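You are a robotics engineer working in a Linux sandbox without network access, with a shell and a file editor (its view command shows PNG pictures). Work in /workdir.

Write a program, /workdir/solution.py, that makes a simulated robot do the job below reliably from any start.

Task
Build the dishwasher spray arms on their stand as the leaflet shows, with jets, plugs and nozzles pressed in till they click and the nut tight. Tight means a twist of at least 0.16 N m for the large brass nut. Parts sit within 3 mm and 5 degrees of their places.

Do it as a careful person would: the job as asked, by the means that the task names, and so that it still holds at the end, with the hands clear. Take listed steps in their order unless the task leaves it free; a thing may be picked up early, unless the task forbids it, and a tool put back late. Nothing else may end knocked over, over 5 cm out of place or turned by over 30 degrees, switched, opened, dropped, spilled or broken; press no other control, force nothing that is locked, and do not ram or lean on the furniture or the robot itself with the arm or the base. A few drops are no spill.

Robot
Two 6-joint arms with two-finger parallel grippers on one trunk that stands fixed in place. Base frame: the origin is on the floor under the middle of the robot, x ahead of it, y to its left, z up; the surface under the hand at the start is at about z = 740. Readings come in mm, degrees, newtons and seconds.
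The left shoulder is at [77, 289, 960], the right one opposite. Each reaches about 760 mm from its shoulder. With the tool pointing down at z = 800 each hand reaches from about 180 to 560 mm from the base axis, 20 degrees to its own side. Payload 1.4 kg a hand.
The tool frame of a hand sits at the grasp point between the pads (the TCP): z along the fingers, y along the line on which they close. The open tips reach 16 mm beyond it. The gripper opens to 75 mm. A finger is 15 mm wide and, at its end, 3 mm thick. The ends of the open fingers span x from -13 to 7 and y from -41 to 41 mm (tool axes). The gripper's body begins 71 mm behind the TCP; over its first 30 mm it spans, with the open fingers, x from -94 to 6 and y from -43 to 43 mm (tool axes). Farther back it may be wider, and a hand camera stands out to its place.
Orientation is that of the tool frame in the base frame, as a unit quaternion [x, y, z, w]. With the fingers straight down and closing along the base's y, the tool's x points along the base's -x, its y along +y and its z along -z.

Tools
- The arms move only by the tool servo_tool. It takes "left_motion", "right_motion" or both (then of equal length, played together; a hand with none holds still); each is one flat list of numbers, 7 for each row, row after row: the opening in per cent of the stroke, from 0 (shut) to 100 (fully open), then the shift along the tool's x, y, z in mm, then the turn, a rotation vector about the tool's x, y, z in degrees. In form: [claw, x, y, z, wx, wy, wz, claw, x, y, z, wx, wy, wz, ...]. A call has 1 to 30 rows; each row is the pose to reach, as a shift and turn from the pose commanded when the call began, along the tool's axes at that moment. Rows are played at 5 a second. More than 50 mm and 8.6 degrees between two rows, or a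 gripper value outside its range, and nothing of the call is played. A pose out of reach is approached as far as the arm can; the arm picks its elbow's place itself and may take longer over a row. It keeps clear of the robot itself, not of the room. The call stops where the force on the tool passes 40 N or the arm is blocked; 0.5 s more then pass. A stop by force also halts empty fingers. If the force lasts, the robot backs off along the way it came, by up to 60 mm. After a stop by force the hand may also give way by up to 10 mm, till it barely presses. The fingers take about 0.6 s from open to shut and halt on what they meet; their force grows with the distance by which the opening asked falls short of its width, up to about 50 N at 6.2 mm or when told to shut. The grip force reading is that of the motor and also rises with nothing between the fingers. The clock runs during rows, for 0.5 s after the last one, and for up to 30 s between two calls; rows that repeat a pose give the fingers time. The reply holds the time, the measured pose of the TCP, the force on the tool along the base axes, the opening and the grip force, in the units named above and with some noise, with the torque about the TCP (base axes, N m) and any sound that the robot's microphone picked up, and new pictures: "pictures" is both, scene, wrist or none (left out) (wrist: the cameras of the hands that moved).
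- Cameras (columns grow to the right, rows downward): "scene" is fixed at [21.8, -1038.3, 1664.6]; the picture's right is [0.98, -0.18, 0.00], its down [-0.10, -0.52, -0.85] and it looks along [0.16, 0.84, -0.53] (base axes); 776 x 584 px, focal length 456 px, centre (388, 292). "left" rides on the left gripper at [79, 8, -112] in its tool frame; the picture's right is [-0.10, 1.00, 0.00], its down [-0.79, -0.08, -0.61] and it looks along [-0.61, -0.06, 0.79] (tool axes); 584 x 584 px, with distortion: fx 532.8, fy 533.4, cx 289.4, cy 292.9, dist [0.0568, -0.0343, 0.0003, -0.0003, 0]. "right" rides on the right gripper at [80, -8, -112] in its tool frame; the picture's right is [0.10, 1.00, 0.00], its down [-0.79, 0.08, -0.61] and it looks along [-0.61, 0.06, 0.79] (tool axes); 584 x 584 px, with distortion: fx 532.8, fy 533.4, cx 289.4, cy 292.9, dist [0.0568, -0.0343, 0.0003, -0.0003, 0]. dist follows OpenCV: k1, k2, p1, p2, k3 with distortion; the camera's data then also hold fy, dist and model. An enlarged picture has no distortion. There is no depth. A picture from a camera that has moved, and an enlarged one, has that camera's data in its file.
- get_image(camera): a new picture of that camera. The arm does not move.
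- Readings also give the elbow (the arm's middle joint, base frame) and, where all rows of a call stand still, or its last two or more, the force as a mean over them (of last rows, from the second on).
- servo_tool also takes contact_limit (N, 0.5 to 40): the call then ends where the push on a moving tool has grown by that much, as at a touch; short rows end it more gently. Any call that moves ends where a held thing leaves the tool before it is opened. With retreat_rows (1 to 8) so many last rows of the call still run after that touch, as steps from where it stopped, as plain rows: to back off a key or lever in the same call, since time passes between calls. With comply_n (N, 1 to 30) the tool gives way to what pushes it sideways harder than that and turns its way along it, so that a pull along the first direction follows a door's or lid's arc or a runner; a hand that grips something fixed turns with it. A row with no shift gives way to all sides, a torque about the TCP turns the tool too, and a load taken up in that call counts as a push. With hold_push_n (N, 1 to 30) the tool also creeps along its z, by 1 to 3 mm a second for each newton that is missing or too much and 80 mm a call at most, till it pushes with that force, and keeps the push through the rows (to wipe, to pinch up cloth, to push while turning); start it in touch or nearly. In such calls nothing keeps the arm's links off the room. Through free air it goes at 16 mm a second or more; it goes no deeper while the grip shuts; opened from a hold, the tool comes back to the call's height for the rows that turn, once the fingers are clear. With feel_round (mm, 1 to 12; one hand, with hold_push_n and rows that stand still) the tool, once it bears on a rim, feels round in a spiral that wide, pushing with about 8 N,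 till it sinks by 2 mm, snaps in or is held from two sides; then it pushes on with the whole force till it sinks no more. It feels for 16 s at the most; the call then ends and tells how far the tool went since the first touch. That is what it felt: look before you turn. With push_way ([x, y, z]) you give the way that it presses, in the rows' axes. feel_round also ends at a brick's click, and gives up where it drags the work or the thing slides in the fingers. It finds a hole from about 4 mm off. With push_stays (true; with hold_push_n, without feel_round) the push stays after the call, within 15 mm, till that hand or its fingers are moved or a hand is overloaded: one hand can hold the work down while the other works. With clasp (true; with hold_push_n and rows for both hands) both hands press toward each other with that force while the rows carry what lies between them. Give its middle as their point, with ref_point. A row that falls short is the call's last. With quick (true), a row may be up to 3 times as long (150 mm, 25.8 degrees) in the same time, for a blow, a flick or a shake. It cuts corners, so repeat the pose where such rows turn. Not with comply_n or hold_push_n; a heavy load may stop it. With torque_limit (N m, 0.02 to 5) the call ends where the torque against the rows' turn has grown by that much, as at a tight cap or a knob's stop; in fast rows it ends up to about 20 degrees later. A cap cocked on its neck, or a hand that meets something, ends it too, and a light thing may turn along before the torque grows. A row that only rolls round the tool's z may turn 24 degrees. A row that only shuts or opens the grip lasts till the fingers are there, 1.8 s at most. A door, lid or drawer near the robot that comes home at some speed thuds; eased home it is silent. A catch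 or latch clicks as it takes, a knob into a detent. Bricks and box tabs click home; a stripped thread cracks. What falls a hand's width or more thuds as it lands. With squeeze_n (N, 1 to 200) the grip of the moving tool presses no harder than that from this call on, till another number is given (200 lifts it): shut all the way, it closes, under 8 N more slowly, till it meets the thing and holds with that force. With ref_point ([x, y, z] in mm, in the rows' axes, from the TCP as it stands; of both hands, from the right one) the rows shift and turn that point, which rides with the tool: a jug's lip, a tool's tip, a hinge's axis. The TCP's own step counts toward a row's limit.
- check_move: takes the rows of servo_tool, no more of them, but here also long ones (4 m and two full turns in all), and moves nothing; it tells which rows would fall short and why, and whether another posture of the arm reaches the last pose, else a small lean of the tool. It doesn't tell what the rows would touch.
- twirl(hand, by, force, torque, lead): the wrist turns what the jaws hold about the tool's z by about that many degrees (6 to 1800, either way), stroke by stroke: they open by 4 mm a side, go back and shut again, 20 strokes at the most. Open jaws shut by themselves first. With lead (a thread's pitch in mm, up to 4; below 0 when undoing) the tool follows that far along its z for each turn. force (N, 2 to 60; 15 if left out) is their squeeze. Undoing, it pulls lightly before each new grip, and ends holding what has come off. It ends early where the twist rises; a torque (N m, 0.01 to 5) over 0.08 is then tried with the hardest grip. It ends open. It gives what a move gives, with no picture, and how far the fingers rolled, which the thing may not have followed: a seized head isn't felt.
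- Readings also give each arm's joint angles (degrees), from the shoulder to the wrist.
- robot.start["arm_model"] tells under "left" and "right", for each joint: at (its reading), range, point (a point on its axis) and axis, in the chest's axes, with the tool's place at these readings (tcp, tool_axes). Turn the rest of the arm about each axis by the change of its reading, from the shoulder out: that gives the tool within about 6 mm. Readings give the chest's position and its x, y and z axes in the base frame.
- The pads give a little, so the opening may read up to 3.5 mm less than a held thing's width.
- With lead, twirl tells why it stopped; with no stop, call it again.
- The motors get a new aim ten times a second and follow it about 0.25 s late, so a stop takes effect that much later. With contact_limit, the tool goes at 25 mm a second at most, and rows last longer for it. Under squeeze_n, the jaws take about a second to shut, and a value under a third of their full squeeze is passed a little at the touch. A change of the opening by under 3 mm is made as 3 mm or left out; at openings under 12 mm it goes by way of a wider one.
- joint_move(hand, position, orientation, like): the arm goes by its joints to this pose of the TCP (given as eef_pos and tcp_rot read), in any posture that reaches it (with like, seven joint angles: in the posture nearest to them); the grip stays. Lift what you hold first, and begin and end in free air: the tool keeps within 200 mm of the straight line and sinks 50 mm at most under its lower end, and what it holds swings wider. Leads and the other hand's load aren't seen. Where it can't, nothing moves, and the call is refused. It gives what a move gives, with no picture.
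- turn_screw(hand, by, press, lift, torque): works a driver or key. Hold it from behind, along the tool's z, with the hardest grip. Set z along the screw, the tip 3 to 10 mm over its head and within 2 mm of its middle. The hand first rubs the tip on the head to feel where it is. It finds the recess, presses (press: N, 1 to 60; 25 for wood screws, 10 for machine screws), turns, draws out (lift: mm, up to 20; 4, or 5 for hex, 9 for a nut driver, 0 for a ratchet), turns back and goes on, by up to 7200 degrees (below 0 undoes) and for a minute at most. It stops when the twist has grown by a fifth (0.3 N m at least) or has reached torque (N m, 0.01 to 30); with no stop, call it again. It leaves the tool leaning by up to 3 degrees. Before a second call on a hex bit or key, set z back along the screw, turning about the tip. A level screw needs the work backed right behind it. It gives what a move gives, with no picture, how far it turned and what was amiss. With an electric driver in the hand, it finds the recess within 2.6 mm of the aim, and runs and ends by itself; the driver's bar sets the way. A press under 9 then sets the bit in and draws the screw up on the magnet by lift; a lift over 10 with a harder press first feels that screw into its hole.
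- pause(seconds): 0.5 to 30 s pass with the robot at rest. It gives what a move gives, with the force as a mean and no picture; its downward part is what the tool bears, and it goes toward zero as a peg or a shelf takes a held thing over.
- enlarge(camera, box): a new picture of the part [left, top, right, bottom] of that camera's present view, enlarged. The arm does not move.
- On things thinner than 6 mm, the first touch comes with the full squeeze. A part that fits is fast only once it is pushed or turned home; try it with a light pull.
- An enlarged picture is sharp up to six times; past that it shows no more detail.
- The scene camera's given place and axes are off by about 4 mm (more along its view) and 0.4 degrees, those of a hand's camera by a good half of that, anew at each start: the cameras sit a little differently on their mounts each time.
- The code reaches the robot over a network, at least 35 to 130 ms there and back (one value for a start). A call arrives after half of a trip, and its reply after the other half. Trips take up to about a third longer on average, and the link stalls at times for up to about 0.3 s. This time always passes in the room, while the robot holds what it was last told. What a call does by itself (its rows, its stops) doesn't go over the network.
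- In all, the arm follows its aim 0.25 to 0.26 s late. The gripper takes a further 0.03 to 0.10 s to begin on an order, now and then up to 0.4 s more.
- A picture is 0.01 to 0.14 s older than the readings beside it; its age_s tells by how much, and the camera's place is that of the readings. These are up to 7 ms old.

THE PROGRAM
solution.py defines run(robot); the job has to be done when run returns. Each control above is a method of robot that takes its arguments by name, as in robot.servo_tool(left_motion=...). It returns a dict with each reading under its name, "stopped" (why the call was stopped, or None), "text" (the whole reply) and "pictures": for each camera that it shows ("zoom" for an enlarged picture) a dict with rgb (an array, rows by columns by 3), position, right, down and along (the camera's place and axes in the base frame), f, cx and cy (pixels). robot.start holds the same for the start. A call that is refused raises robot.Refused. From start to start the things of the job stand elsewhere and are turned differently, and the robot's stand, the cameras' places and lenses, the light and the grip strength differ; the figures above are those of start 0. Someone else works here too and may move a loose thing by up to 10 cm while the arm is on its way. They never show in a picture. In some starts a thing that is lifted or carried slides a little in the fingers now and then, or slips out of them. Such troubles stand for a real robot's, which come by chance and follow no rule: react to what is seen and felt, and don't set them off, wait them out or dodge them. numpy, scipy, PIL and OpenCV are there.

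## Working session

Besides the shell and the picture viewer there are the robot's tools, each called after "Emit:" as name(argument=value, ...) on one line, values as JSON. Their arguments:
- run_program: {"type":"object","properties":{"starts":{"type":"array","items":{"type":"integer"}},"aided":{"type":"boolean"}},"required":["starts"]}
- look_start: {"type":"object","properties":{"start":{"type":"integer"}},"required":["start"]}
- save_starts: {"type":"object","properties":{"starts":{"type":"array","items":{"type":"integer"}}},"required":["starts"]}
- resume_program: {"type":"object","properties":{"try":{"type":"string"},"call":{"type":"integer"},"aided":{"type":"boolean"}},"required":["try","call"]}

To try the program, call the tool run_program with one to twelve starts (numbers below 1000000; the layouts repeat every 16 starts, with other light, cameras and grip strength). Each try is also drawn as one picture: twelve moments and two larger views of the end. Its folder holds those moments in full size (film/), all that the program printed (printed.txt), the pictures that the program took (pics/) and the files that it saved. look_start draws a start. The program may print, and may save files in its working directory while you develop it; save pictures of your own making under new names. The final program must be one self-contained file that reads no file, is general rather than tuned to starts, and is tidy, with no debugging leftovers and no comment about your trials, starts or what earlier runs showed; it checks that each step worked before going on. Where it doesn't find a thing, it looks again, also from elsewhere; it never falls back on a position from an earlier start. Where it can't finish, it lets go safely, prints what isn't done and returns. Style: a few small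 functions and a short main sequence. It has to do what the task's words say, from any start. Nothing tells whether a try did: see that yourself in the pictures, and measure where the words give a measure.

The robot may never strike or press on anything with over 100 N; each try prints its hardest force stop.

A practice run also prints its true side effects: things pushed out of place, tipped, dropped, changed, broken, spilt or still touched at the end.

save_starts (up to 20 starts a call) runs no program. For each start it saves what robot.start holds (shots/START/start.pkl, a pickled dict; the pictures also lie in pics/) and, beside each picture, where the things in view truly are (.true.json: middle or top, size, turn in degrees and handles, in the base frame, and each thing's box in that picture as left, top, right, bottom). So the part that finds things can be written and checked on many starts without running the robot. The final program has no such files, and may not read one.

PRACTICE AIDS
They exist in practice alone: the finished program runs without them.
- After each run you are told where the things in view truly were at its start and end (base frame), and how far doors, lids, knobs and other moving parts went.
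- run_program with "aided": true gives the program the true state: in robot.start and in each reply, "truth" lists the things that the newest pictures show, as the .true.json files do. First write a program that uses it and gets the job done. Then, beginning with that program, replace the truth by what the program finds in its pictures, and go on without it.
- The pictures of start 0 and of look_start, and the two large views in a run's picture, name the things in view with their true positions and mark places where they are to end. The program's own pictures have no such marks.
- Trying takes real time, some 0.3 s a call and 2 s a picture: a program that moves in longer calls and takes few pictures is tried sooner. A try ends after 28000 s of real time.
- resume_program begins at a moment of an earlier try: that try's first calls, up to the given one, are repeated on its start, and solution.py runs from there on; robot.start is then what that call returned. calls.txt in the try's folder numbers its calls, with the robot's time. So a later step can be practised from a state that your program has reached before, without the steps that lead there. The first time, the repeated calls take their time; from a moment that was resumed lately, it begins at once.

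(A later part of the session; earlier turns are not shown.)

```bash
cd /workdir && wc -l src/*.py && cat src/i_build.py
```

```text
   402 src/a_core.py
   161 src/b_view.py
   288 src/c_fit.py
   128 src/d_world.py
    98 src/e_find.py
   216 src/f_bench.py
   160 src/g_plan.py
   146 src/h_handle.py
   526 src/i_build.py
    63 src/w_main.py
     1 src/x0.py
     8 src/x1.py
    21 src/x2.py
    36 src/x3.py
    15 src/x4.py
    42 src/x5.py
    82 src/z_dev.py
  2393 total


# ---------------------------------------------------------------- threading things on the spindle

SEATS = (45, 61, 87, 110, 123, 135.5)       # the middles of what is on the spindle, over the table
ALL_ROUND = np.arange(0, 360, 10) * DEG


def move_stand(bench, place):
    """Takes note of where the stand, with all that is on it, has been seen."""
    stand = bench.stand
    shift = pose(flat(place - stand.place))
    for thing in [stand] + bench.built:
        thing.T = shift @ thing.T


def find_stand(bench):
    """Looks for the stand and the arms on it from above, in case that they have moved."""
    before = bench.stand.T
    for aside in (0.6, -0.6, 1.3, -1.3, 0):
        view = bench.sight(before[:3, 3] + UP * 35, 350, aside)
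        for thing in bench.built:
            view.hide(thing.shape, thing.T, 3)
        T, score = max(find_fixture([view], STAND, TABLE, lambda points: bench.unclaimed(points) & (norm(points - before[:3, 3]) < 160)),
                       fit([view], STAND, before, near(before, (8, 8, 0.1), (0.1, 0.1, 3)), (5, 2.5, 1.5)), key=best_fit)
        note('find stand', score, (T - before)[:3, 3])  #D
        if score > (0.12 if bench.arms() else 0.22):
            move_stand(bench, T[:3, 3])
            view.unmask()
            with contextlib.suppress(Trouble):
                return find_angles(bench, view)
            move_stand(bench, before[:3, 3])
    raise Trouble("the stand was not found")


def draw_nearer(bench):
    """Slides the stand a little toward the robot if it stands at the very end of the arms' reach."""
    stand, toward, grip = bench.stand, heading(np.pi), np.array([-2.0, 0.0, 5.0])
    hand = min(bench.hands, key=lambda hand: norm(stand.place - hand.base))
    way = min(norm((stand.place - hand.base)[:2]) - 582, 38 - norm(stand.place - bench.home))

    def in_the_way(place):
        return (any(thing.top_at(place + circle(82, 0, count=90)).any() for thing in bench.loose(REST, JET_BOARD, NOZZLE_BOARD))
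                or any(norm(flat(part.place - place)) < 84 + part.shape.radius for part in bench.loose(*PARTS)))

    while way > 8 and in_the_way(stand.place + toward * way):
        way -= 4
    if way <= 8:
        return
    bench.travel(hand, hand.solve(placed(leaning(bearing(stand.place - hand.base), 48 * DEG), grip, stand.place + UP * 64)), 45)
    hand.grip(0, 200)
    start = hand.where(grip)
    for force in np.arange(3, 24, 1.5):
        if abs(hand.opening - 13) < 4 and (left := way + 4 - (hand.where(grip) - start) @ toward) > 2:
            hand.push(grip, toward * force, min(left, 12))
            note('draw', force, hand.where(grip) - start, hand.reply[hand.name + '_wrist_force'], hand.opening)  #D
    move_stand(bench, stand.place + toward * ((hand.where(grip) - start) @ toward))
    hand.grip(45)
    hand.withdraw()
    find_stand(bench)
    note('drawn', way, stand.place - bench.home); tr('stand')  #D


def spindle_end(bench, hand):
    """Where the foot of the spindle is, by its upper end as seen past the thing in the hand."""
    start, bodies = bench.stand.T, SPINDLE.bodies
    shown = np.vstack([carry(start, block(19, 19, 100, 152)), hand.where(hand.load.place + block(18, 18, -18, 18))])
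    view = refit_load(hand, hand.close_up(shown))
    if bench.built:
        last = bench.built[-1].shape
        collar = last.bodies[last.is_arm] + UP * SEATS[len(bench.built) - 1]
        bodies = [collar, bodies[0].clip((-9, -9, collar[:, 2].max()), None), *bodies[1:]]
    shape = Shape("spindle", None, bodies, SPINDLE.rims)
    T, score = seek(view, shape, start, 10, near(start, (3, 3, 3), (0.2, 0.2, 0.2)))
    note('spindle', T[:3, 3], T[:3, 3] - bench.stand.place, score, 'load', hand.where(hand.load.place) - T[:3, 3], (hand.pose() @ hand.load.T)[:2, 2] / DEG); show(view, view.load, (shape, T), text='spindle %.2f' % score)  #D
    if score < 0.33:
        raise Trouble("the spindle is not where it was")
    return carry(T, UP * 140) - UP * 140


def over_spindle(bench, shape, leans, seat):
    """Holds a thing beside the spindle's end. Gives the hand, its azimuth and the foot of the spindle."""
    clear = 152 - shape.bottom
    goal = Goal(pose(bench.stand.place + UP * seat), leans, ALL_ROUND, np.linspace(2, clear + 3 - seat, 5))
    hand, tool = fetch(bench, shape, goal)
    azimuth = bearing(tool[:3, 1]) - np.pi / 2
    asides = [heading(azimuth + side) * (shape.width / 2 + 14) for side in (np.pi / 2, -np.pi / 2)]
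    aside = min(asides, key=lambda aside: norm(goal.T[:3, 3] + aside - hand.base))
    bench.travel(hand, hand.solve(upright(hand.load.T, bench.stand.place + UP * clear + aside, azimuth)))
    foot = spindle_end(bench, hand)
    for _ in range(3):
        if (short := foot[2] + clear - hand.where(hand.load.place)[2]) > 1:
            hand.slide(UP * (short + 3))
    return hand, azimuth, foot


def seated(view, shape, T):
    """The pose of a thing that should sit here on the spindle; None if the picture does not show it."""
    found, score = seek(view, shape, T, 8, near(T, (3, 3, 3), (2, 2, 3)))
    note('seated', (found - T)[:3, 3], found[:3, 2], score); show(view, (shape, found), text='seated %.2f' % score); tr(shape.name[-4:] + '|stand')  #D
    return frame(T[:3, 3], UP, found[:3, 0]) if score > 0.3 and abs(found[2, 3] - T[2, 3]) < 6 else None


def thread(bench, shape):
    """Slides a ring, the spacer or a spray arm down the spindle."""
    seat = SEATS[len(bench.built)]
    leans = {lean: abs(lean - 35) / 25 for lean in range(25, 46 if shape.is_arm else 51, 5)}
    hand, azimuth, foot = over_spindle(bench, shape, leans, seat)

    def tool(height):
        return upright(hand.load.T, foot + UP * height, azimuth)

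    hand.glide(tool(152 - shape.bottom), pace=8)
    hover, entered = 149 - shape.bottom, max(106 - shape.bottom, seat + 1)
    for _ in range(4):
        hand.settle(tool(hover), hand.load.place, 0.9, UP, 2.5, tries=4)
        hand.glide(tool(entered), pace=5)
        miss = hand.where(hand.load.place) - foot - UP * entered
        note('entered', miss, hand.reply[hand.name + '_wrist_force'])  #D
        if entered + miss[2] + shape.bottom > 138 or norm(miss[:2]) > 9:
            hand.slide(UP * 35)
            raise Trouble(f"the {shape.name} does not go on the spindle")
        if miss[2] < 9:
            break
        hand.glide(tool(hover := 134 - shape.bottom), pace=5)       # it has jammed: lift it free, and set it straight
    foot += flat(miss) * (norm(miss[:2]) > 2)
    with contextlib.suppress(Stopped):      # from here on it can only slide down to its seat
        hand.glide(tool(seat + 1), pace=7)
    note('down', hand.where(hand.load.place) - foot, hand.reply[hand.name + '_wrist_force'])  #D
    T = frame(bench.stand.place + UP * seat, UP, release(hand).T[:3, 0])
    found = seated(hand.close_up(carry(T, block(60 if shape.is_arm else 26, 26, -26, 26))), shape, T)
    if found is None and (found := seated(bench.sight(T[:3, 3], 260, 0), shape, T)) is None:
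        raise Trouble(f"the {shape.name} does not sit in its place")
    bench.built.append(Thing(shape, found))
    bench.things.append(bench.built[-1])


# ---------------------------------------------------------------- turning the spray arms

def find_angles(bench, view):
    """Measures which way the spray arms point, the upper one first."""
    for arm in bench.arms()[::-1]:
        starts = [pose(arm.place) @ turn(2, bearing(arm.T[:3, 0]) + angle * DEG) for angle in range(-88, 92, 4)]
        starts = sorted(starts, key=lambda T: clearness(view, arm.shape, T, 4))[-3:]
        T, score = max((fit([view], arm.shape, T, near(T, (1.5, 1.5, 0.5), (0.7, 0.7, 3)), (5, 3, 1.5, 1)) for T in starts), key=best_fit)
        note('angle', arm.shape.name, bearing(T[:3, 0]) / DEG, (T - arm.T)[:3, 3], score); show(view, (arm.shape, T), text='angle %.2f' % score)  #D
        if sum(colours_shown(view, arm.shape, T @ turn(2, np.pi))) > sum(colours_shown(view, arm.shape, T)) + 0.6:
            T = T @ turn(2, np.pi)
        note('colours', np.array(colours_shown(view, arm.shape, T)), np.array(colours_shown(view, arm.shape, T @ turn(2, np.pi))))  #D
        if score > 0.37:
            arm.T = frame(arm.place, UP, T[:3, 0])
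        elif arm is bench.arms()[-1]:
            raise Trouble(f"the {arm.shape.name} was not seen on the stand")
        view.hide(arm.shape, arm.T, 2)


def pushes(bench, arm, start, angle):
    """The ways to push an arm round by an angle with the shut fingertips: (cost, hand, path)."""
    way, level = np.sign(angle), arm.place + UP * (arm.shape.top - 12)
    after = Thing(arm.shape, arm.T @ turn(2, angle))
    for hand, end, lean, aside in itertools.product([hand for hand in bench.hands if not hand.load], (0, np.pi), (20, 45), (-40, 0, 40)):
        axes = leaning(bearing(arm.place - hand.base) + aside * DEG, lean * DEG)

        def posture(turned, height=0):
            return hand.solve(placed(axes, PINCH + (0, 0, 3), level + heading(start + end + turned) * 90 + UP * height), 3 * DEG)

        def lag(thing, turned, gap, heights):
            """How far behind the bar the fingertips are when they have this gap to it."""
            room = Room([bench.table, thing], hand, 0)
            for behind in np.arange(8, 40, 1.5) * DEG:
                path = [posture(turned - way * behind, height) for height in heights]
                if all(q is not None for q in path) and room.clearance(*path) > gap:
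                    return behind
            return np.nan

        if any(posture(turned) is None for turned in (-way * 0.4, angle - way * 0.25)):
            continue
        first, last = -way * lag(arm, 0, 7, (0, 15, 30)), angle - way * lag(after, angle, 0, (0,))
        if np.isnan(first + last):
            continue
        path = [posture(first, height) for height in (45, 30, 18, 8)]
        path += [posture(turned) for turned in np.linspace(first, last, int(abs(last - first) / (5 * DEG)) + 3)]
        path += [posture(last - way * 0.1, height) for height in (0, 15, 30, 45)]
        if all(q is not None for q in path):
            gap = Room([thing for thing in bench.things if thing is not arm], hand, 0).clearance(*path[::2])
            if gap > 3:
                yield max(hand.strain(q) for q in path) + np.exp(-gap / 6) + 3 * abs(angle - last) + abs(hand.q - path[0]).max() / 3, hand, path


def swing(bench, arm, target, within):
    """Pushes a spray arm round till it points this way."""
    for _ in range(8):
        now = bearing(arm.T[:3, 0])
        angle = (target - now + np.pi) % (2 * np.pi) - np.pi
        note('swing', now / DEG, target / DEG)  #D
        if abs(angle) < within:
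            return
        steps = [np.clip(angle, -most * DEG, most * DEG) for most in (110, 70, 40, 20)]
        for step in dict.fromkeys(steps + [-np.sign(angle) * most * DEG for most in (110, 70)]):
            if ways := list(pushes(bench, arm, now, step)):
                break
        else:
            raise Trouble(f"the {arm.shape.name} cannot be turned")
        _, hand, path = min(ways, key=cheapest)
        bench.travel(hand, path[0], 0)
        arm.T = arm.T @ turn(2, step)
        hand.follow(path[1:-4] + path[-5:-4] * 2 + path[-4:])
        find_angles(bench, bench.sight(arm.place, 300, 0))
    raise Trouble(f"the {arm.shape.name} does not turn as it should")


def line_up(bench):
    """Turns the rinse arm till it lies along the wash arm."""
    find_angles(bench, bench.sight(bench.arms()[1].place, 300, 0))
    for _ in range(4):
        lower, upper = (bearing(arm.T[:3, 0]) for arm in bench.arms())
        note('line up', half_turn(lower - upper) / DEG); tr('arm$')  #D
        if abs(half_turn(lower - upper)) < 3 * DEG:
            return
        swing(bench, bench.arms()[1], upper + half_turn(lower - upper), 2.6 * DEG)
    raise Trouble("the spray arms are not in line")


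# ---------------------------------------------------------------- jets, plugs and nozzles

def rocking(arm):
    """The angle by which a bar, loose on the spindle, gives way to a light push."""
    return 0.88 / arm.shape.top


def tilted(arm, T, hole):
    """The turn that a firm push at this hole gives a bar; the plastic one yields more."""
    angle = rocking(arm) * (1.28 if arm.shape.colour else 1)
    return twist([0, 0, 0, *np.cross(UP, T[:3, 0]) * np.sign(hole[0]) * angle])


def hole_goal(arm, hole, shape):
    across = bearing(arm.T[:3, 1]) + np.r_[-45:46:15, 135:226:15] * DEG
    leans = {-46: 0, -52: 0.3} | ({-22: 0, -34: 0} if shape is PLUG else {})
    return Goal(pose(carry(arm.T, hole) + UP * 7) @ tilted(arm, arm.T, hole), leans, across, (0, 14, 32))


def next_hole(bench, arm, shape):
    """Chooses the hole that is filled next; turns the arm first if that pays."""
    holes = [hole for hole, part in arm.shape.holes if part is shape]
    holder = bench.holder()
    side = holder.side if holder else np.sign(np.median([thing.place[1] for thing in bench.search(shape)]))

    def costs(T):
        now, arm.T = arm.T, T
        planners = [Planner(bench, shape, hole_goal(arm, hole, shape)._replace(leans={-46: 0})) for hole in holes]
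        arm.T = now
        return [min([7] + [cost + (3 if holder else 1.5) * (hand.side != side) for (hand, _), cost in planner.onward.items()])
                for planner in planners]

    if min(now := costs(arm.T)) > 1.2:
        turns = {angle: costs(arm.T @ turn(2, angle * DEG)) for angle in range(-165, 181, 15) if angle}
        angle = min(turns, key=lambda angle: min(turns[angle]) + np.mean(turns[angle]) / 2 + abs(angle) / 300)
        note('holes', np.array(now), angle, np.array(turns[angle]))  #D
        if min(turns[angle]) < min(now) - 0.8:
            swing(bench, arm, bearing(arm.T[:3, 0]) + angle * DEG, 7 * DEG)
            now = costs(arm.T)
    note('holes', np.array(now))  #D
    return holes[np.argmin(now)]


def stem_tip(hand):
    return carry(hand.load.T, UP * hand.load.shape.bottom)


def look_at_hole(hand, arm, hole, T):
    """A picture of the held part, a hole and its neighbours, for the bar in this pose."""
    return refit_load(hand, hand.close_up(carry(T, hole + block(66 if arm.shape.colour else 46, 18, 0, 20))))


def well_seen(arm, score):
    """Whether a fit is to be trusted; bare steel has fainter edges than coloured plastic."""
    return score > (0.52 if arm.shape.colour else 0.33)


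def fit_bar(view, arm, starts, shift, tilt):
    """Finds a bar from these starts, each a pose and a reach; failing that, at other angles about the spindle."""
    found = max((seek(view, arm.shape, T, reach, near(T, shift, tilt, T[:3, :3])) for T, reach in starts), key=best_fit)
    if found[1] < 0.6:
        swung = [starts[0][0] @ turn(2, angle * DEG) for angle in range(-30, 31, 2)]
        for T in sorted(swung, key=lambda T: clearness(view, arm.shape, T, 3))[-3:]:
            again = fit([view], arm.shape, T, near(T, shift, tilt, T[:3, :3]), (5, 3, 2, 1, 0.6, 0.4, 0.3))
            found = max(found, again, key=best_fit)
    return found


def measure(hand, arm, hole, level, spread):
    """Measures the held part and the bar, whose height is known to this spread, in one picture. Gives the bar's pose."""
    view = look_at_hole(hand, arm, hole, level)
    T, score = fit_bar(view, arm, [(level, 8)], (0.6, 0.6, spread), (0.1, 0.1, 0.75))
    rel = inverse(T) @ hand.pose() @ hand.load.T; note('measure', carry(rel, UP * hand.load.shape.bottom) - hole, rel[:2, 2] / DEG, (T - arm.T)[:3, 3], round(bearing(T[:3, 0]) / DEG, 1), score); show(view, view.load, (arm.shape, T), text='aim %.2f' % score)  #D
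    if not well_seen(arm, score):
        raise Trouble(f"the {arm.shape.name} is not where it was")
    arm.T = frame(arm.place, UP, T[:3, 0])
    return frame(T[:3, 3], UP, T[:3, 0])


def aim(hand, arm, spot, azimuth):
    """Brings the stem's tip just over a spot on the bar, tilted as the bar will tilt. Gives the pose of the level bar."""
    level = arm.T
    for attempt in range(9):
        level = measure(hand, arm, spot, level, 0.05 if attempt else 1)
        tip, funnel = stem_tip(hand), carry(level, spot) - UP * 0.5
        axes, slope = tilted(arm, level, spot) @ upright(hand.load.T, funnel, azimuth), hand.arc(tip) / hand.arc(tip)[2]
        off = hand.where(tip) - funnel
        landing = norm((off - slope * off[2])[:2])
        note('landing', landing, off[2])  #D
        if landing < 0.45 + 0.05 * attempt and off[2] < 7.5:
            return level
        if off[2] > 10.5:
            hand.glide(placed(axes, tip, funnel + slope * 6.5))
            hand.settle(placed(axes, tip, funnel + slope * 6), tip, 0.7, unit(slope), 1.2, 0.8 * DEG, tries=3)
        else:
            hand.settle(placed(axes, tip, funnel + slope * 4.5), tip, 0.3, unit(slope), 1.2, 1.2 * DEG, tries=4)
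    raise Trouble(f"the {hand.load.shape.name} cannot be brought over its hole")


def stem_miss(hand, arm, hole, level):
    """How far the stem's tip is from the hole's mouth while it bears on the bar; None if the picture does not tell."""
    def bearing_on(depth):
        reach = hand.where(stem_tip(hand)) - level[:3, 3]
        swung, spot = turn(2, bearing(reach * hole[0])), (np.sign(hole[0]) * norm(reach[:2]), 0, hole[2])
        return placed(tilted(arm, swung, hole) @ swung, spot, level[:3, 3] + reach + UP * depth)

    view = look_at_hole(hand, arm, hole, bearing_on(0))
    T, score = fit_bar(view, arm, [(bearing_on(0.7), 5), (bearing_on(7), 5), (bearing_on(0.7), 12)], (2.5, 3, 3), (3, 1.5, 2))
    note('miss', carry(inverse(T), hand.where(stem_tip(hand))) - hole, (inverse(level) @ T)[:2, 2] / DEG, carry(inverse(level), carry(T, hole)) - hole, score); show(view, view.load, (arm.shape, T), text='miss %.2f' % score)  #D
    miss, ray = hand.where(stem_tip(hand)) - carry(T, hole), hand.where(stem_tip(hand)) - view.eye
    afloat = np.clip(miss @ T[:3, 2] - 0.4, 0, 1.5)     # the tip bears on the bar, so this is an error in distance
    return miss - ray * afloat / (ray @ T[:3, 2]) if well_seen(arm, score) else None


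def bear_down(hand, arm, spot, level):
    """Sets the stem's tip on a spot of the bar, and follows it down till the bar resists."""
    give, point = (abs(spot[0]) - 16) * rocking(arm), carry(level, spot)
    hand.sink(stem_tip(hand), (hand.where(stem_tip(hand)) - point)[2] + 2)
    way = -UP * give + unit(flat(level[:3, 3] - point)) * 0.05 * give
    hand.descend(stem_tip(hand), [point - UP * 1.5 + way * share for share in np.linspace(0, 1, int(give / 4) + 2)[1:]])
    note('descended', carry(inverse(level), hand.where(stem_tip(hand))) - spot, hand.reply[hand.name + '_wrist_force'])  #D


def find_mouth(hand, arm, hole, level):
    """Slides the stem's tip over the bar into the hole's mouth. Tells whether it is there."""
    inward = unit(flat(level[:3, 3] - carry(level, hole)))
    for attempt in range(6):
        if (miss := stem_miss(hand, arm, hole, level)) is None:
            return not arm.shape.colour
        along, across = miss @ inward, np.cross(inward, miss)[2]
        if norm(miss[:2]) < 0.7 + 0.1 * attempt or miss[2] < -3 and norm(miss[:2]) < 2:
            return True
        if abs(across) > 4:
            break
        # the bar swings along with a sideways move, unless the tip slides along it at the same time
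        shift = -flat(miss) + inward * 4.5 * (abs(across) > 1 and abs(along) < 2.5)
        hand.settle(pose(shift + UP * 0.1 * (shift @ inward)) @ hand.pose(), stem_tip(hand), 0.3, UP, 1, tries=4)
    return False


def press(hand):
    """Presses harder and harder. Tells whether there was a click."""
    tip, start = stem_tip(hand), hand.where(stem_tip(hand))
    for force in (7, 13, 17, 21):
        if "snap" in hand.sounds or (start - hand.where(tip))[2] > 11 + force:
            break
        with contextlib.suppress(Stopped):
            hand.push(tip, -UP * force)
        note('push', force, hand.where(tip) - start, hand.reply[hand.name + '_wrist_force'], hand.opening)  #D
    hand.push(tip, -UP, rows=2)
    return "snap" in hand.sounds


def grip_higher(hand, level, hole, azimuth):
    """Takes hold of a part that stands half way in its hole a little farther up."""
    part, tip, pressing = hand.load, stem_tip(hand), hand.pose()
    hand.glide(placed(upright(part.T, level[:3, 3], azimuth), tip, carry(level, hole) + UP * (part.shape.bottom + 7)), pace=6)
    standing = hand.pose() @ part.T
    hand.grip(part.shape.width + 5)
    hand.settle(up(hand.pose(), 2.3), PINCH, 0.5, tries=5)
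    hand.grip(0)
    part.T = squared(part.shape, inverse(hand.pose()) @ standing)
    refit_load(hand)
    hand.glide(up(pressing, 3), pace=6)


def click_in(hand, arm, hole, azimuth):
    """One go at a hole. Tells whether the part has clicked in."""
    inboard = 6.5 if hand.load.shape is NOZZLE else 0      # a first touch at the mouth would flick the light bar away
    spot = hole - (np.sign(hole[0]) * inboard, 0, 0)
    level, hand.sounds = aim(hand, arm, spot, azimuth), ""
    bear_down(hand, arm, spot, level)
    if find_mouth(hand, arm, hole, level):
        for regrips_left in (2, 1, 0):
            if press(hand):
                return True
            miss = stem_miss(hand, arm, hole, level)
            if miss is None or miss[2] > -4.5 or norm(miss[:2]) > 2.5 or not regrips_left:
                break
            grip_higher(hand, level, hole, azimuth)     # the stem is in, but the fingertips have met the bar
    mouth = carry(level, hole)
    for height in (-3, 22):     # held upright, the stem comes out without taking the bar along
        hand.glide(placed(upright(hand.load.T, mouth, azimuth), stem_tip(hand), mouth + UP * height), pace=6)
    return False


def press_in(bench, shape):
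    """Puts one jet, plug or nozzle into the upper arm and presses it till it clicks."""
    arm = bench.arms()[-1]
    hole = next_hole(bench, arm, shape)
    hand, tool = fetch(bench, shape, hole_goal(arm, hole, shape))
    azimuth = bearing(tool[:3, 1]) - np.pi / 2
    bench.travel(hand, hand.solve(pose(UP * 24 - heading(azimuth) * 4) @ tool, -2 * DEG))
    if not any(click_in(hand, arm, hole, azimuth) for _ in range(4)):
        hand.load.suspect = True
        raise Trouble(f"a {shape.name} does not click in")
    release(hand, 5)
    arm.shape = filled(arm.shape, hole, shape)


# ---------------------------------------------------------------- the nut

NUT_GRIP = np.array([3.0, 0.0, 14.0])
PITCH = 1.25


def set_nut(bench):
    """Sets the nut on the end of the spindle."""
    hand, azimuth, foot = over_spindle(bench, NUT, {lean: abs(lean - 35) / 25 for lean in range(25, 56, 5)}, 144)
    for _ in range(4):
        hand.glide(upright(hand.load.T, foot + UP * 161, azimuth), pace=8)
        for _ in range(2):
            foot, arc = spindle_end(bench, hand), hand.arc(hand.load.place)
            hover = upright(hand.load.T, foot + UP * 151.5 + arc / arc[2] * 4, azimuth)
            left = hand.settle(hover, hand.load.place, 0.4, arc, 1.2, tries=5)
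        note('nut over', left, hand.where(hand.load.place) - foot)  #D
        if left < 3:
            hand.sink(hand.load.place, 11)
            refit_load(hand)
            off = hand.where(hand.load.place) - foot
            note('nut down', off)  #D
            if off[2] < 148.5 and norm(off[:2]) < 3:
                bench.built.append(release(hand, 14))
                bench.built[-1].T = pose(bench.stand.place + UP * 144.2)
                return bench.things.append(bench.built[-1])
        hand.slide(UP * 12)
    raise Trouble("the nut does not go on the thread")


def measure_nut(bench, hand, middle):
    """Where the nut is, and the gap between it and the ring."""
    view = hand.close_up(middle + block(24, 24, -26, 14))
    T, sure = max((fit([view], NUT, pose(middle + UP * rise), near(pose(middle), (4, 4, 3), (0.5, 0.5, 0.5)), (4, 2, 1, 0.6, 0.4, 0.3))
                   for rise in (0, -3, 3)), key=best_fit)
    view.hide(NUT, T, 0.6)
    under = pose(T[:3, 3] + UP * (123 + TABLE - middle[2]))
    S, score = max((fit([view], RING, up(under, rise), near(under, (0.4, 0.4, 4), (0.2, 0.2, 0.2)), (2, 1, 0.6, 0.4, 0.3))
                    for rise in (0, -2, 2)), key=best_fit)
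    note('nut', T[:3, 3], T[2, 3] - S[2, 3] - 12.5, sure, score, [(x['centre'], x['yaw']) for x in truth('nut')]); show(view, (NUT, T), (RING, S), text='nut')  #D
    nut = bench.built[-1]
    if sure < 0.3 and nut.suspect:      # missed for the second time running
        bench.forget(bench.built.pop())
    nut.suspect = sure < 0.3
    if nut.suspect:
        raise Trouble("the nut is not on the spindle")
    return T[:3, 3], T[2, 3] - S[2, 3] - 12.5


def widest_stroke(bench, middle):
    """The hand, the lean and the azimuths of the longest turn about the nut."""
    ways = []
    for hand, lean in itertools.product(bench.hands, np.arange(30, 61, 5) * DEG):
        room, run = Room([thing for thing in bench.things if thing is not bench.built[-1]], hand, 46), []
        for azimuth in bearing(middle - hand.base) + np.arange(-110, 111, 5) * DEG:
            q = hand.solve(placed(leaning(azimuth, lean), NUT_GRIP, middle), 6 * DEG)
            run = run + [azimuth] if q is not None and hand.strain(q) < 1.5 and room.clearance(q) > 2 else []
            ways.append((abs(lean - 35 * DEG) / (2 * DEG) - min(len(run), 30), hand, lean, run))
    return min(ways, key=cheapest)[1:]


def tighten(bench):
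    """Screws the nut down, stroke by stroke, till it resists with well over the twist that is asked."""
    if bench.built[-1].shape is not NUT:
        set_nut(bench)
    nut, middle = bench.built[-1], bench.built[-1].place
    hand, lean, azimuths = widest_stroke(bench, bench.stand.place + UP * 136)
    note('stroke', hand.name, lean / DEG, len(azimuths) * 5)  #D
    if len(azimuths) < 6:
        raise Trouble("the nut is out of reach")
    first, halfway, last = azimuths[-1], np.mean(azimuths), azimuths[0]

    def tool(azimuth):
        return placed(leaning(azimuth, lean), NUT_GRIP, middle + UP)

    def roll_to(azimuth, **limits):
        now = last + (bearing(hand.pose()[:3, 1]) - np.pi / 2 - last + 1) % (2 * np.pi) - 1
        steps = np.linspace(now, azimuth, int(abs(azimuth - now) / (5.4 * DEG)) + 2)[1:]
        hand.follow([hand.solve(tool(step), -3 * DEG) for step in steps], **limits)

    bench.travel(hand, hand.solve(up(tool(halfway), 22)), 46)
    middle, _ = measure_nut(bench, hand, middle)
    hand.glide(tool(halfway), pace=7)
    stops = 0       # strokes in a row that the nut has stopped
    for stroke in range(int(20 / PITCH * 2 * np.pi / (first - last))):
        start = min(first, last + 75 * DEG) if stops else first
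        roll_to(start)
        if stops or stroke % 3 == 0:
            middle, gap = measure_nut(bench, hand, middle)
            nut.T = pose(bench.stand.place + UP * (SEATS[-1] + gap))
            if stops >= (2 if gap < 0.7 else 5):
                return hand.withdraw()
            hand.settle(tool(start), NUT_GRIP, 1.5, tries=3 if stops else 1)
        hand.grip(0, 25, 6)
        try:
            roll_to(last, **({"torque_limit": 0.25 if stops < 2 else 0.33} if gap < 2.2 else {}))
            stops, advance = 0, PITCH * (start - last) / (2 * np.pi)
            middle, gap = middle - UP * np.clip(gap, 0, advance), gap - advance
        except Stopped:
            stops += "torque" in hand.reply["stopped"] and abs(hand.opening - 30.3) < 2.5
        note('stroke', stroke, gap, stops, hand.opening, hand.reply[hand.name + '_moment'], hand.sounds)  #D
        hand.grip(46, 200, 3)
        hand.steady()
    raise Trouble("the nut does not get tight")
```

```bash
cd /workdir && cat src/h_handle.py src/w_main.py
```

```text
# ---------------------------------------------------------------- taking things and laying them down

def refit(bench, hand, thing):
    """Measures a loose thing from close by, and forgets it if it is no longer there."""
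    shape = thing.shape
    view = hand.close_up(carry(thing.T, block(1, 1, -1, 1) * min(shape.radius * 1.1 + 12, 60)))
    T, score = seek(view, shape, thing.T, 9, near(thing.T, (3, 3, 2), (3, 3, 3)))
    if score < 0.5 and shape.is_arm:     # one end may have come off its rest
        starts = [thing.T @ turn(1, pitch * DEG) for pitch in (-3, 0, 3)]
        T, score = max((fit([view], shape, S, near(S, (4, 4, 3), (5, 5, 5)), (6, 4, 3, 2, 1, 0.6, 0.4)) for S in starts), key=best_fit)
    elif score < 0.5:
        again, sure = recognise(view, shape, thing.place)
        if sure > max(score, 0.42) and between(again[:3, 2], thing.T[:3, 2]) < 15 * DEG and norm(again[:3, 3] - thing.place) < 9:
            T, score = frame(again[:3, 3], again[:3, 2], thing.T[:3, 0]), sure
    note('refit', shape.name, T[:3, 3], T[:3, 3] - thing.place, rotvec(T @ inverse(thing.T)) / DEG, score); show(view, (shape, T), text='refit %.2f' % score)  #D
    if score < 0.4:
        bench.forget(thing)
        raise Trouble(f"the {shape.name} is not where it was")
    thing.T = T


def refit_load(hand, view=None):
    """Measures how the held thing sits in the fingers, and gives the picture with the thing masked."""
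    load = hand.load
    if abs(hand.opening + 1.5 - width_held(load.shape, load.T)) > 4.5:
        raise Trouble(f"the {load.shape.name} is not held properly")
    view = view or hand.close_up(carry(hand.pose() @ load.T, block(1, 1, -1, 1) * min(load.shape.radius * 1.2 + 8, 45)))
    view.free[:] = 1
    start, spreads = view.tool @ load.T, ((2, 0.8, 2), (1, 4, 1), view.tool[:3, :3])
    fits = [seek(view, load.shape, start, 5, near(start, *spreads))]
    for x, z, tilt in ((0, 0, 0), (0, 0, 15), (0, 0, -15), (0, 3, 0), (3, 0, 0), (-3, 0, 0), (0, 6, 0)):
        if fits[-1][1] < 0.55:
            T = view.tool @ pose(load.place + (x, 0, z)) @ turn(1, tilt * DEG) @ pose(axes=load.T[:3, :3])
            fits.append(fit([view], load.shape, T, near(T, *spreads), (2.5, 1.5, 1, 0.6, 0.4, 0.3)))
    T, score = max(fits, key=lambda found: found[1] - 0.025 * norm((found[0] - start)[:3, 3]))
    if len(fits) > 1: note('cands', *['%s %.2f;' % (carry(inverse(view.tool), S[:3, 3]).round(1), s) for S, s in fits])  #D
    note('load', load.shape.name, carry(inverse(view.tool), T[:3, 3]), carry(inverse(view.tool), T[:3, 3]) - load.place, rotvec(inverse(view.tool) @ T @ inverse(load.T)) / DEG, score, len(fits), hand.opening); view.load = (load.shape, T); _state['view'] = view  #D
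    if score < 0.3:
        show(view, view.load, text='bad load %.2f' % score)  #D
        raise Trouble(f"the {load.shape.name} is not held properly")
    load.T = inverse(view.tool) @ T
    view.unmask(0.6)
    return view


def pick(bench, thing, grasp, within):
    hand = grasp.hand
    bench.travel(hand, hand.solve(up(thing.T @ inverse(grasp.held), 45)), grasp.gap)
    refit(bench, hand, thing)
    tool = thing.T @ inverse(grasp.held)
    hand.glide(up(tool, 16))
    hand.settle(up(tool, 16), PINCH, 1.4, UP, 3, tries=4)
    hand.glide(up(tool, 1.5), pace=6)
    left = hand.settle(tool, PINCH, 0.8, tool[:3, 1], 2, tries=7)
    note('placed', hand.name, left, (hand.pose() - tool)[:3, 3])  #D
    if left > within:
        hand.slide(UP * 40)
        raise Trouble(f"the fingers do not get round the {thing.shape.name}")
    hand.grip(0, 200 if thing.shape.is_arm else 10, 6)      # a hard grip would fling a small part that is met askew
    note('gripped', hand.name, left, hand.opening, (hand.pose() - tool)[:3, 3])  #D
    bench.forget(thing)
    hand.load, hand.taken = Thing(thing.shape, squared(thing.shape, inverse(hand.pose()) @ thing.T)), (grasp, tool)
    if abs(hand.opening + 1.5 - width_held(thing.shape, grasp.held)) > 4:
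        hand.load = None
        hand.grip(grasp.gap)
    hand.slide(UP * 40)
    if not hand.load:
        raise Trouble(f"the fingers missed the {thing.shape.name}")
    refit_load(hand)
    show(_state['view'], _state['view'].load, text='load')  #D


def release(hand, spare=10):
    """Opens the fingers and draws them back. Gives the thing as it was let go."""
    thing = hand.load
    gap, thing.T, hand.load = width_held(thing.shape, thing.T) + spare, hand.pose() @ thing.T, None
    hand.grip(gap)
    hand.withdraw()
    return thing


def lay_down(bench, grasp, tool):
    """Lays the held thing down where the planned grasp would have put it, and finds it again."""
    hand, shape = grasp.hand, grasp.hand.load.shape
    planned = tool @ squared(shape, grasp.held)
    lowest = carry(planned, shape.cloud)[:, 2].min()
    tool = up(tool, max(lowest - carry(tool @ hand.load.T, shape.cloud)[:, 2].min(), -1))
    bench.travel(hand, hand.solve(up(tool, 40)))
    hand.glide(up(tool, 1), pace=7)
    hand.settle(tool, PINCH, 2.0, tries=2)
    thing = release(hand, grasp.gap - width_held(shape, grasp.held))
    if shape.is_arm:
        return bench.things.append(thing)
    bench.last_seen[shape] = thing.place
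    bench.identify(hand, [shape], thing.place)
    bench.anchor()


def held_well(load, leans):
    """Whether a thing sits in the fingers about as it has to."""
    lean = np.arctan2(*-load.T[[0, 2], 2])
    slipped = load.shape in PUSH_FITS and norm(load.place - holding(load.shape, lean)[:3, 3]) > 4.5
    note('held', lean / DEG, load.place - holding(load.shape, lean)[:3, 3])  #D
    return min(leans) - 14 < lean / DEG < max(leans) + 14 and not slipped and not load.suspect


def fetch(bench, shape, goal):
    """Gets a thing into a hand so that it can be brought to the goal. Gives the hand and its pose there."""
    for _ in range(8):
        hand = bench.holder()
        things = [] if hand else bench.search(shape)
        planner = Planner(bench, shape, goal)
        if not planner.onward:
            raise Trouble(f"the place of the {shape.name} is out of reach")
        if hand:
            cost, tool = planner.setting(hand, hand.load.T)
            note('setting', hand.name, cost)  #D
            if cost < np.inf and held_well(hand.load, goal.leans):
                if hand.squeeze == 200:
                    return hand, tool
                hand.grip(0, 200)
                refit_load(hand)
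                continue
            as_held = Grasp(0, hand, hand.load.T, width_held(shape, hand.load.T) + 8)
            _, grasp, tool = planner.detour(hand.load, [as_held]) if shape in PARTS else (0, None, None)
            if tool is None:
                grasp, tool = hand.taken
        else:
            grasp, thing = min(((planner.direct(thing), thing) for thing in things), key=lambda way: way[0].cost)
            tool, best = None, grasp.cost - 1.5
            note('direct', shape.name, thing.place, grasp.cost, grasp.hand and grasp.hand.name)  #D
            for other in sorted(things, key=lambda thing: norm(thing.place - goal.T[:3, 3])) * (shape in PARTS):
                if best > 3.5 + 6 * (tool is not None) and (way := planner.detour(other))[0] < best:
                    (best, grasp, tool), thing = way, other
                    note('detour', thing.place, best, grasp.cost, grasp.hand.name, tool[:3, 3])  #D
            if grasp.hand is None:
                for other in bench.loose(shape, *PARTS):    # look again at it and at what is in the way
                    if norm(other.place - thing.place) < 70:
                        bench.forget(other)
                raise Trouble(f"no way was found to take the {shape.name}")
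            pick(bench, thing, grasp, 2.2 if shape in PUSH_FITS and tool is None else 4.5)
        if tool is not None:
            lay_down(bench, grasp, tool)
    raise Trouble(f"the {shape.name} could not be turned the right way")


# ---------------------------------------------------------------- the job

def recover(bench):
    """After a step that went wrong: gets the hands clear and brings what is known up to date."""
    bench.active.shunned.append(bench.active.q)
    for hand in bench.hands:
        if hand.load:
            with contextlib.suppress(Stopped):
                hand.grip(0)
        if hand.load and hand.opening < 4:
            bench.last_seen[hand.load.shape], hand.load = flat(hand.where(PINCH)) + UP * TABLE, None
        if bench.room(hand).clearance(hand.q) < 10:
            with contextlib.suppress(Trouble):
                hand.slide(UP * 35)
    if bench.stand:
        with contextlib.suppress(Trouble):
            find_stand(bench)


def persist(bench, step, *arguments):
    """Does a step; tries it again, a few times, if it goes wrong. Tells whether it is done."""
    failures = 0
    while failures < 9:
        try:
            if failures:
                recover(bench)
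            step(bench, *arguments)
            return True
        except (Trouble, bench.hands[0].robot.Refused, ValueError, cv2.error) as trouble:
            print(f"Trouble: {trouble}.")
            failures += 3 if isinstance(trouble, Missing) else 1
            note('TROUBLE', trouble, '' if isinstance(trouble, Trouble) else __import__('traceback').format_exc()[-700:]); count_trouble()  #D
    return False


def clear_hands(bench):
    """Puts back what is still held, and takes the hands away."""
    if hand := bench.holder():
        lay_down(bench, *hand.taken)
    for hand in bench.hands:
        bench.park(hand)


STEPS = [("calibrating at the leaflet", find_leaflet), ("finding the parts", Bench.survey),
         ("drawing the stand within reach", draw_nearer),
         ("the lower ring", thread, RING), ("the wash arm", thread, WASH_ARM),
         *[(f"jet {n + 1}", press_in, JET) for n in range(6)], *[(f"plug {n + 1}", press_in, PLUG) for n in range(2)],
         ("the spacer", thread, SPACER), ("the rinse arm", thread, RINSE_ARM),
         *[(f"nozzle {n + 1}", press_in, NOZZLE) for n in range(4)], ("lining up the arms", line_up),
         ("the upper ring", thread, RING), ("the nut", set_nut), ("tightening the nut", tighten),
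         ("lining up the arms again", line_up)]


def run(robot):
    bench = Bench(robot)
    for index, (_, *step) in enumerate(STEPS):
        if not persist(bench, *step):
            print("Not done:", ", ".join(name for name, *_ in STEPS[index:]))
            break
    if not persist(bench, clear_hands):
        print("Not done: clearing the hands")
```

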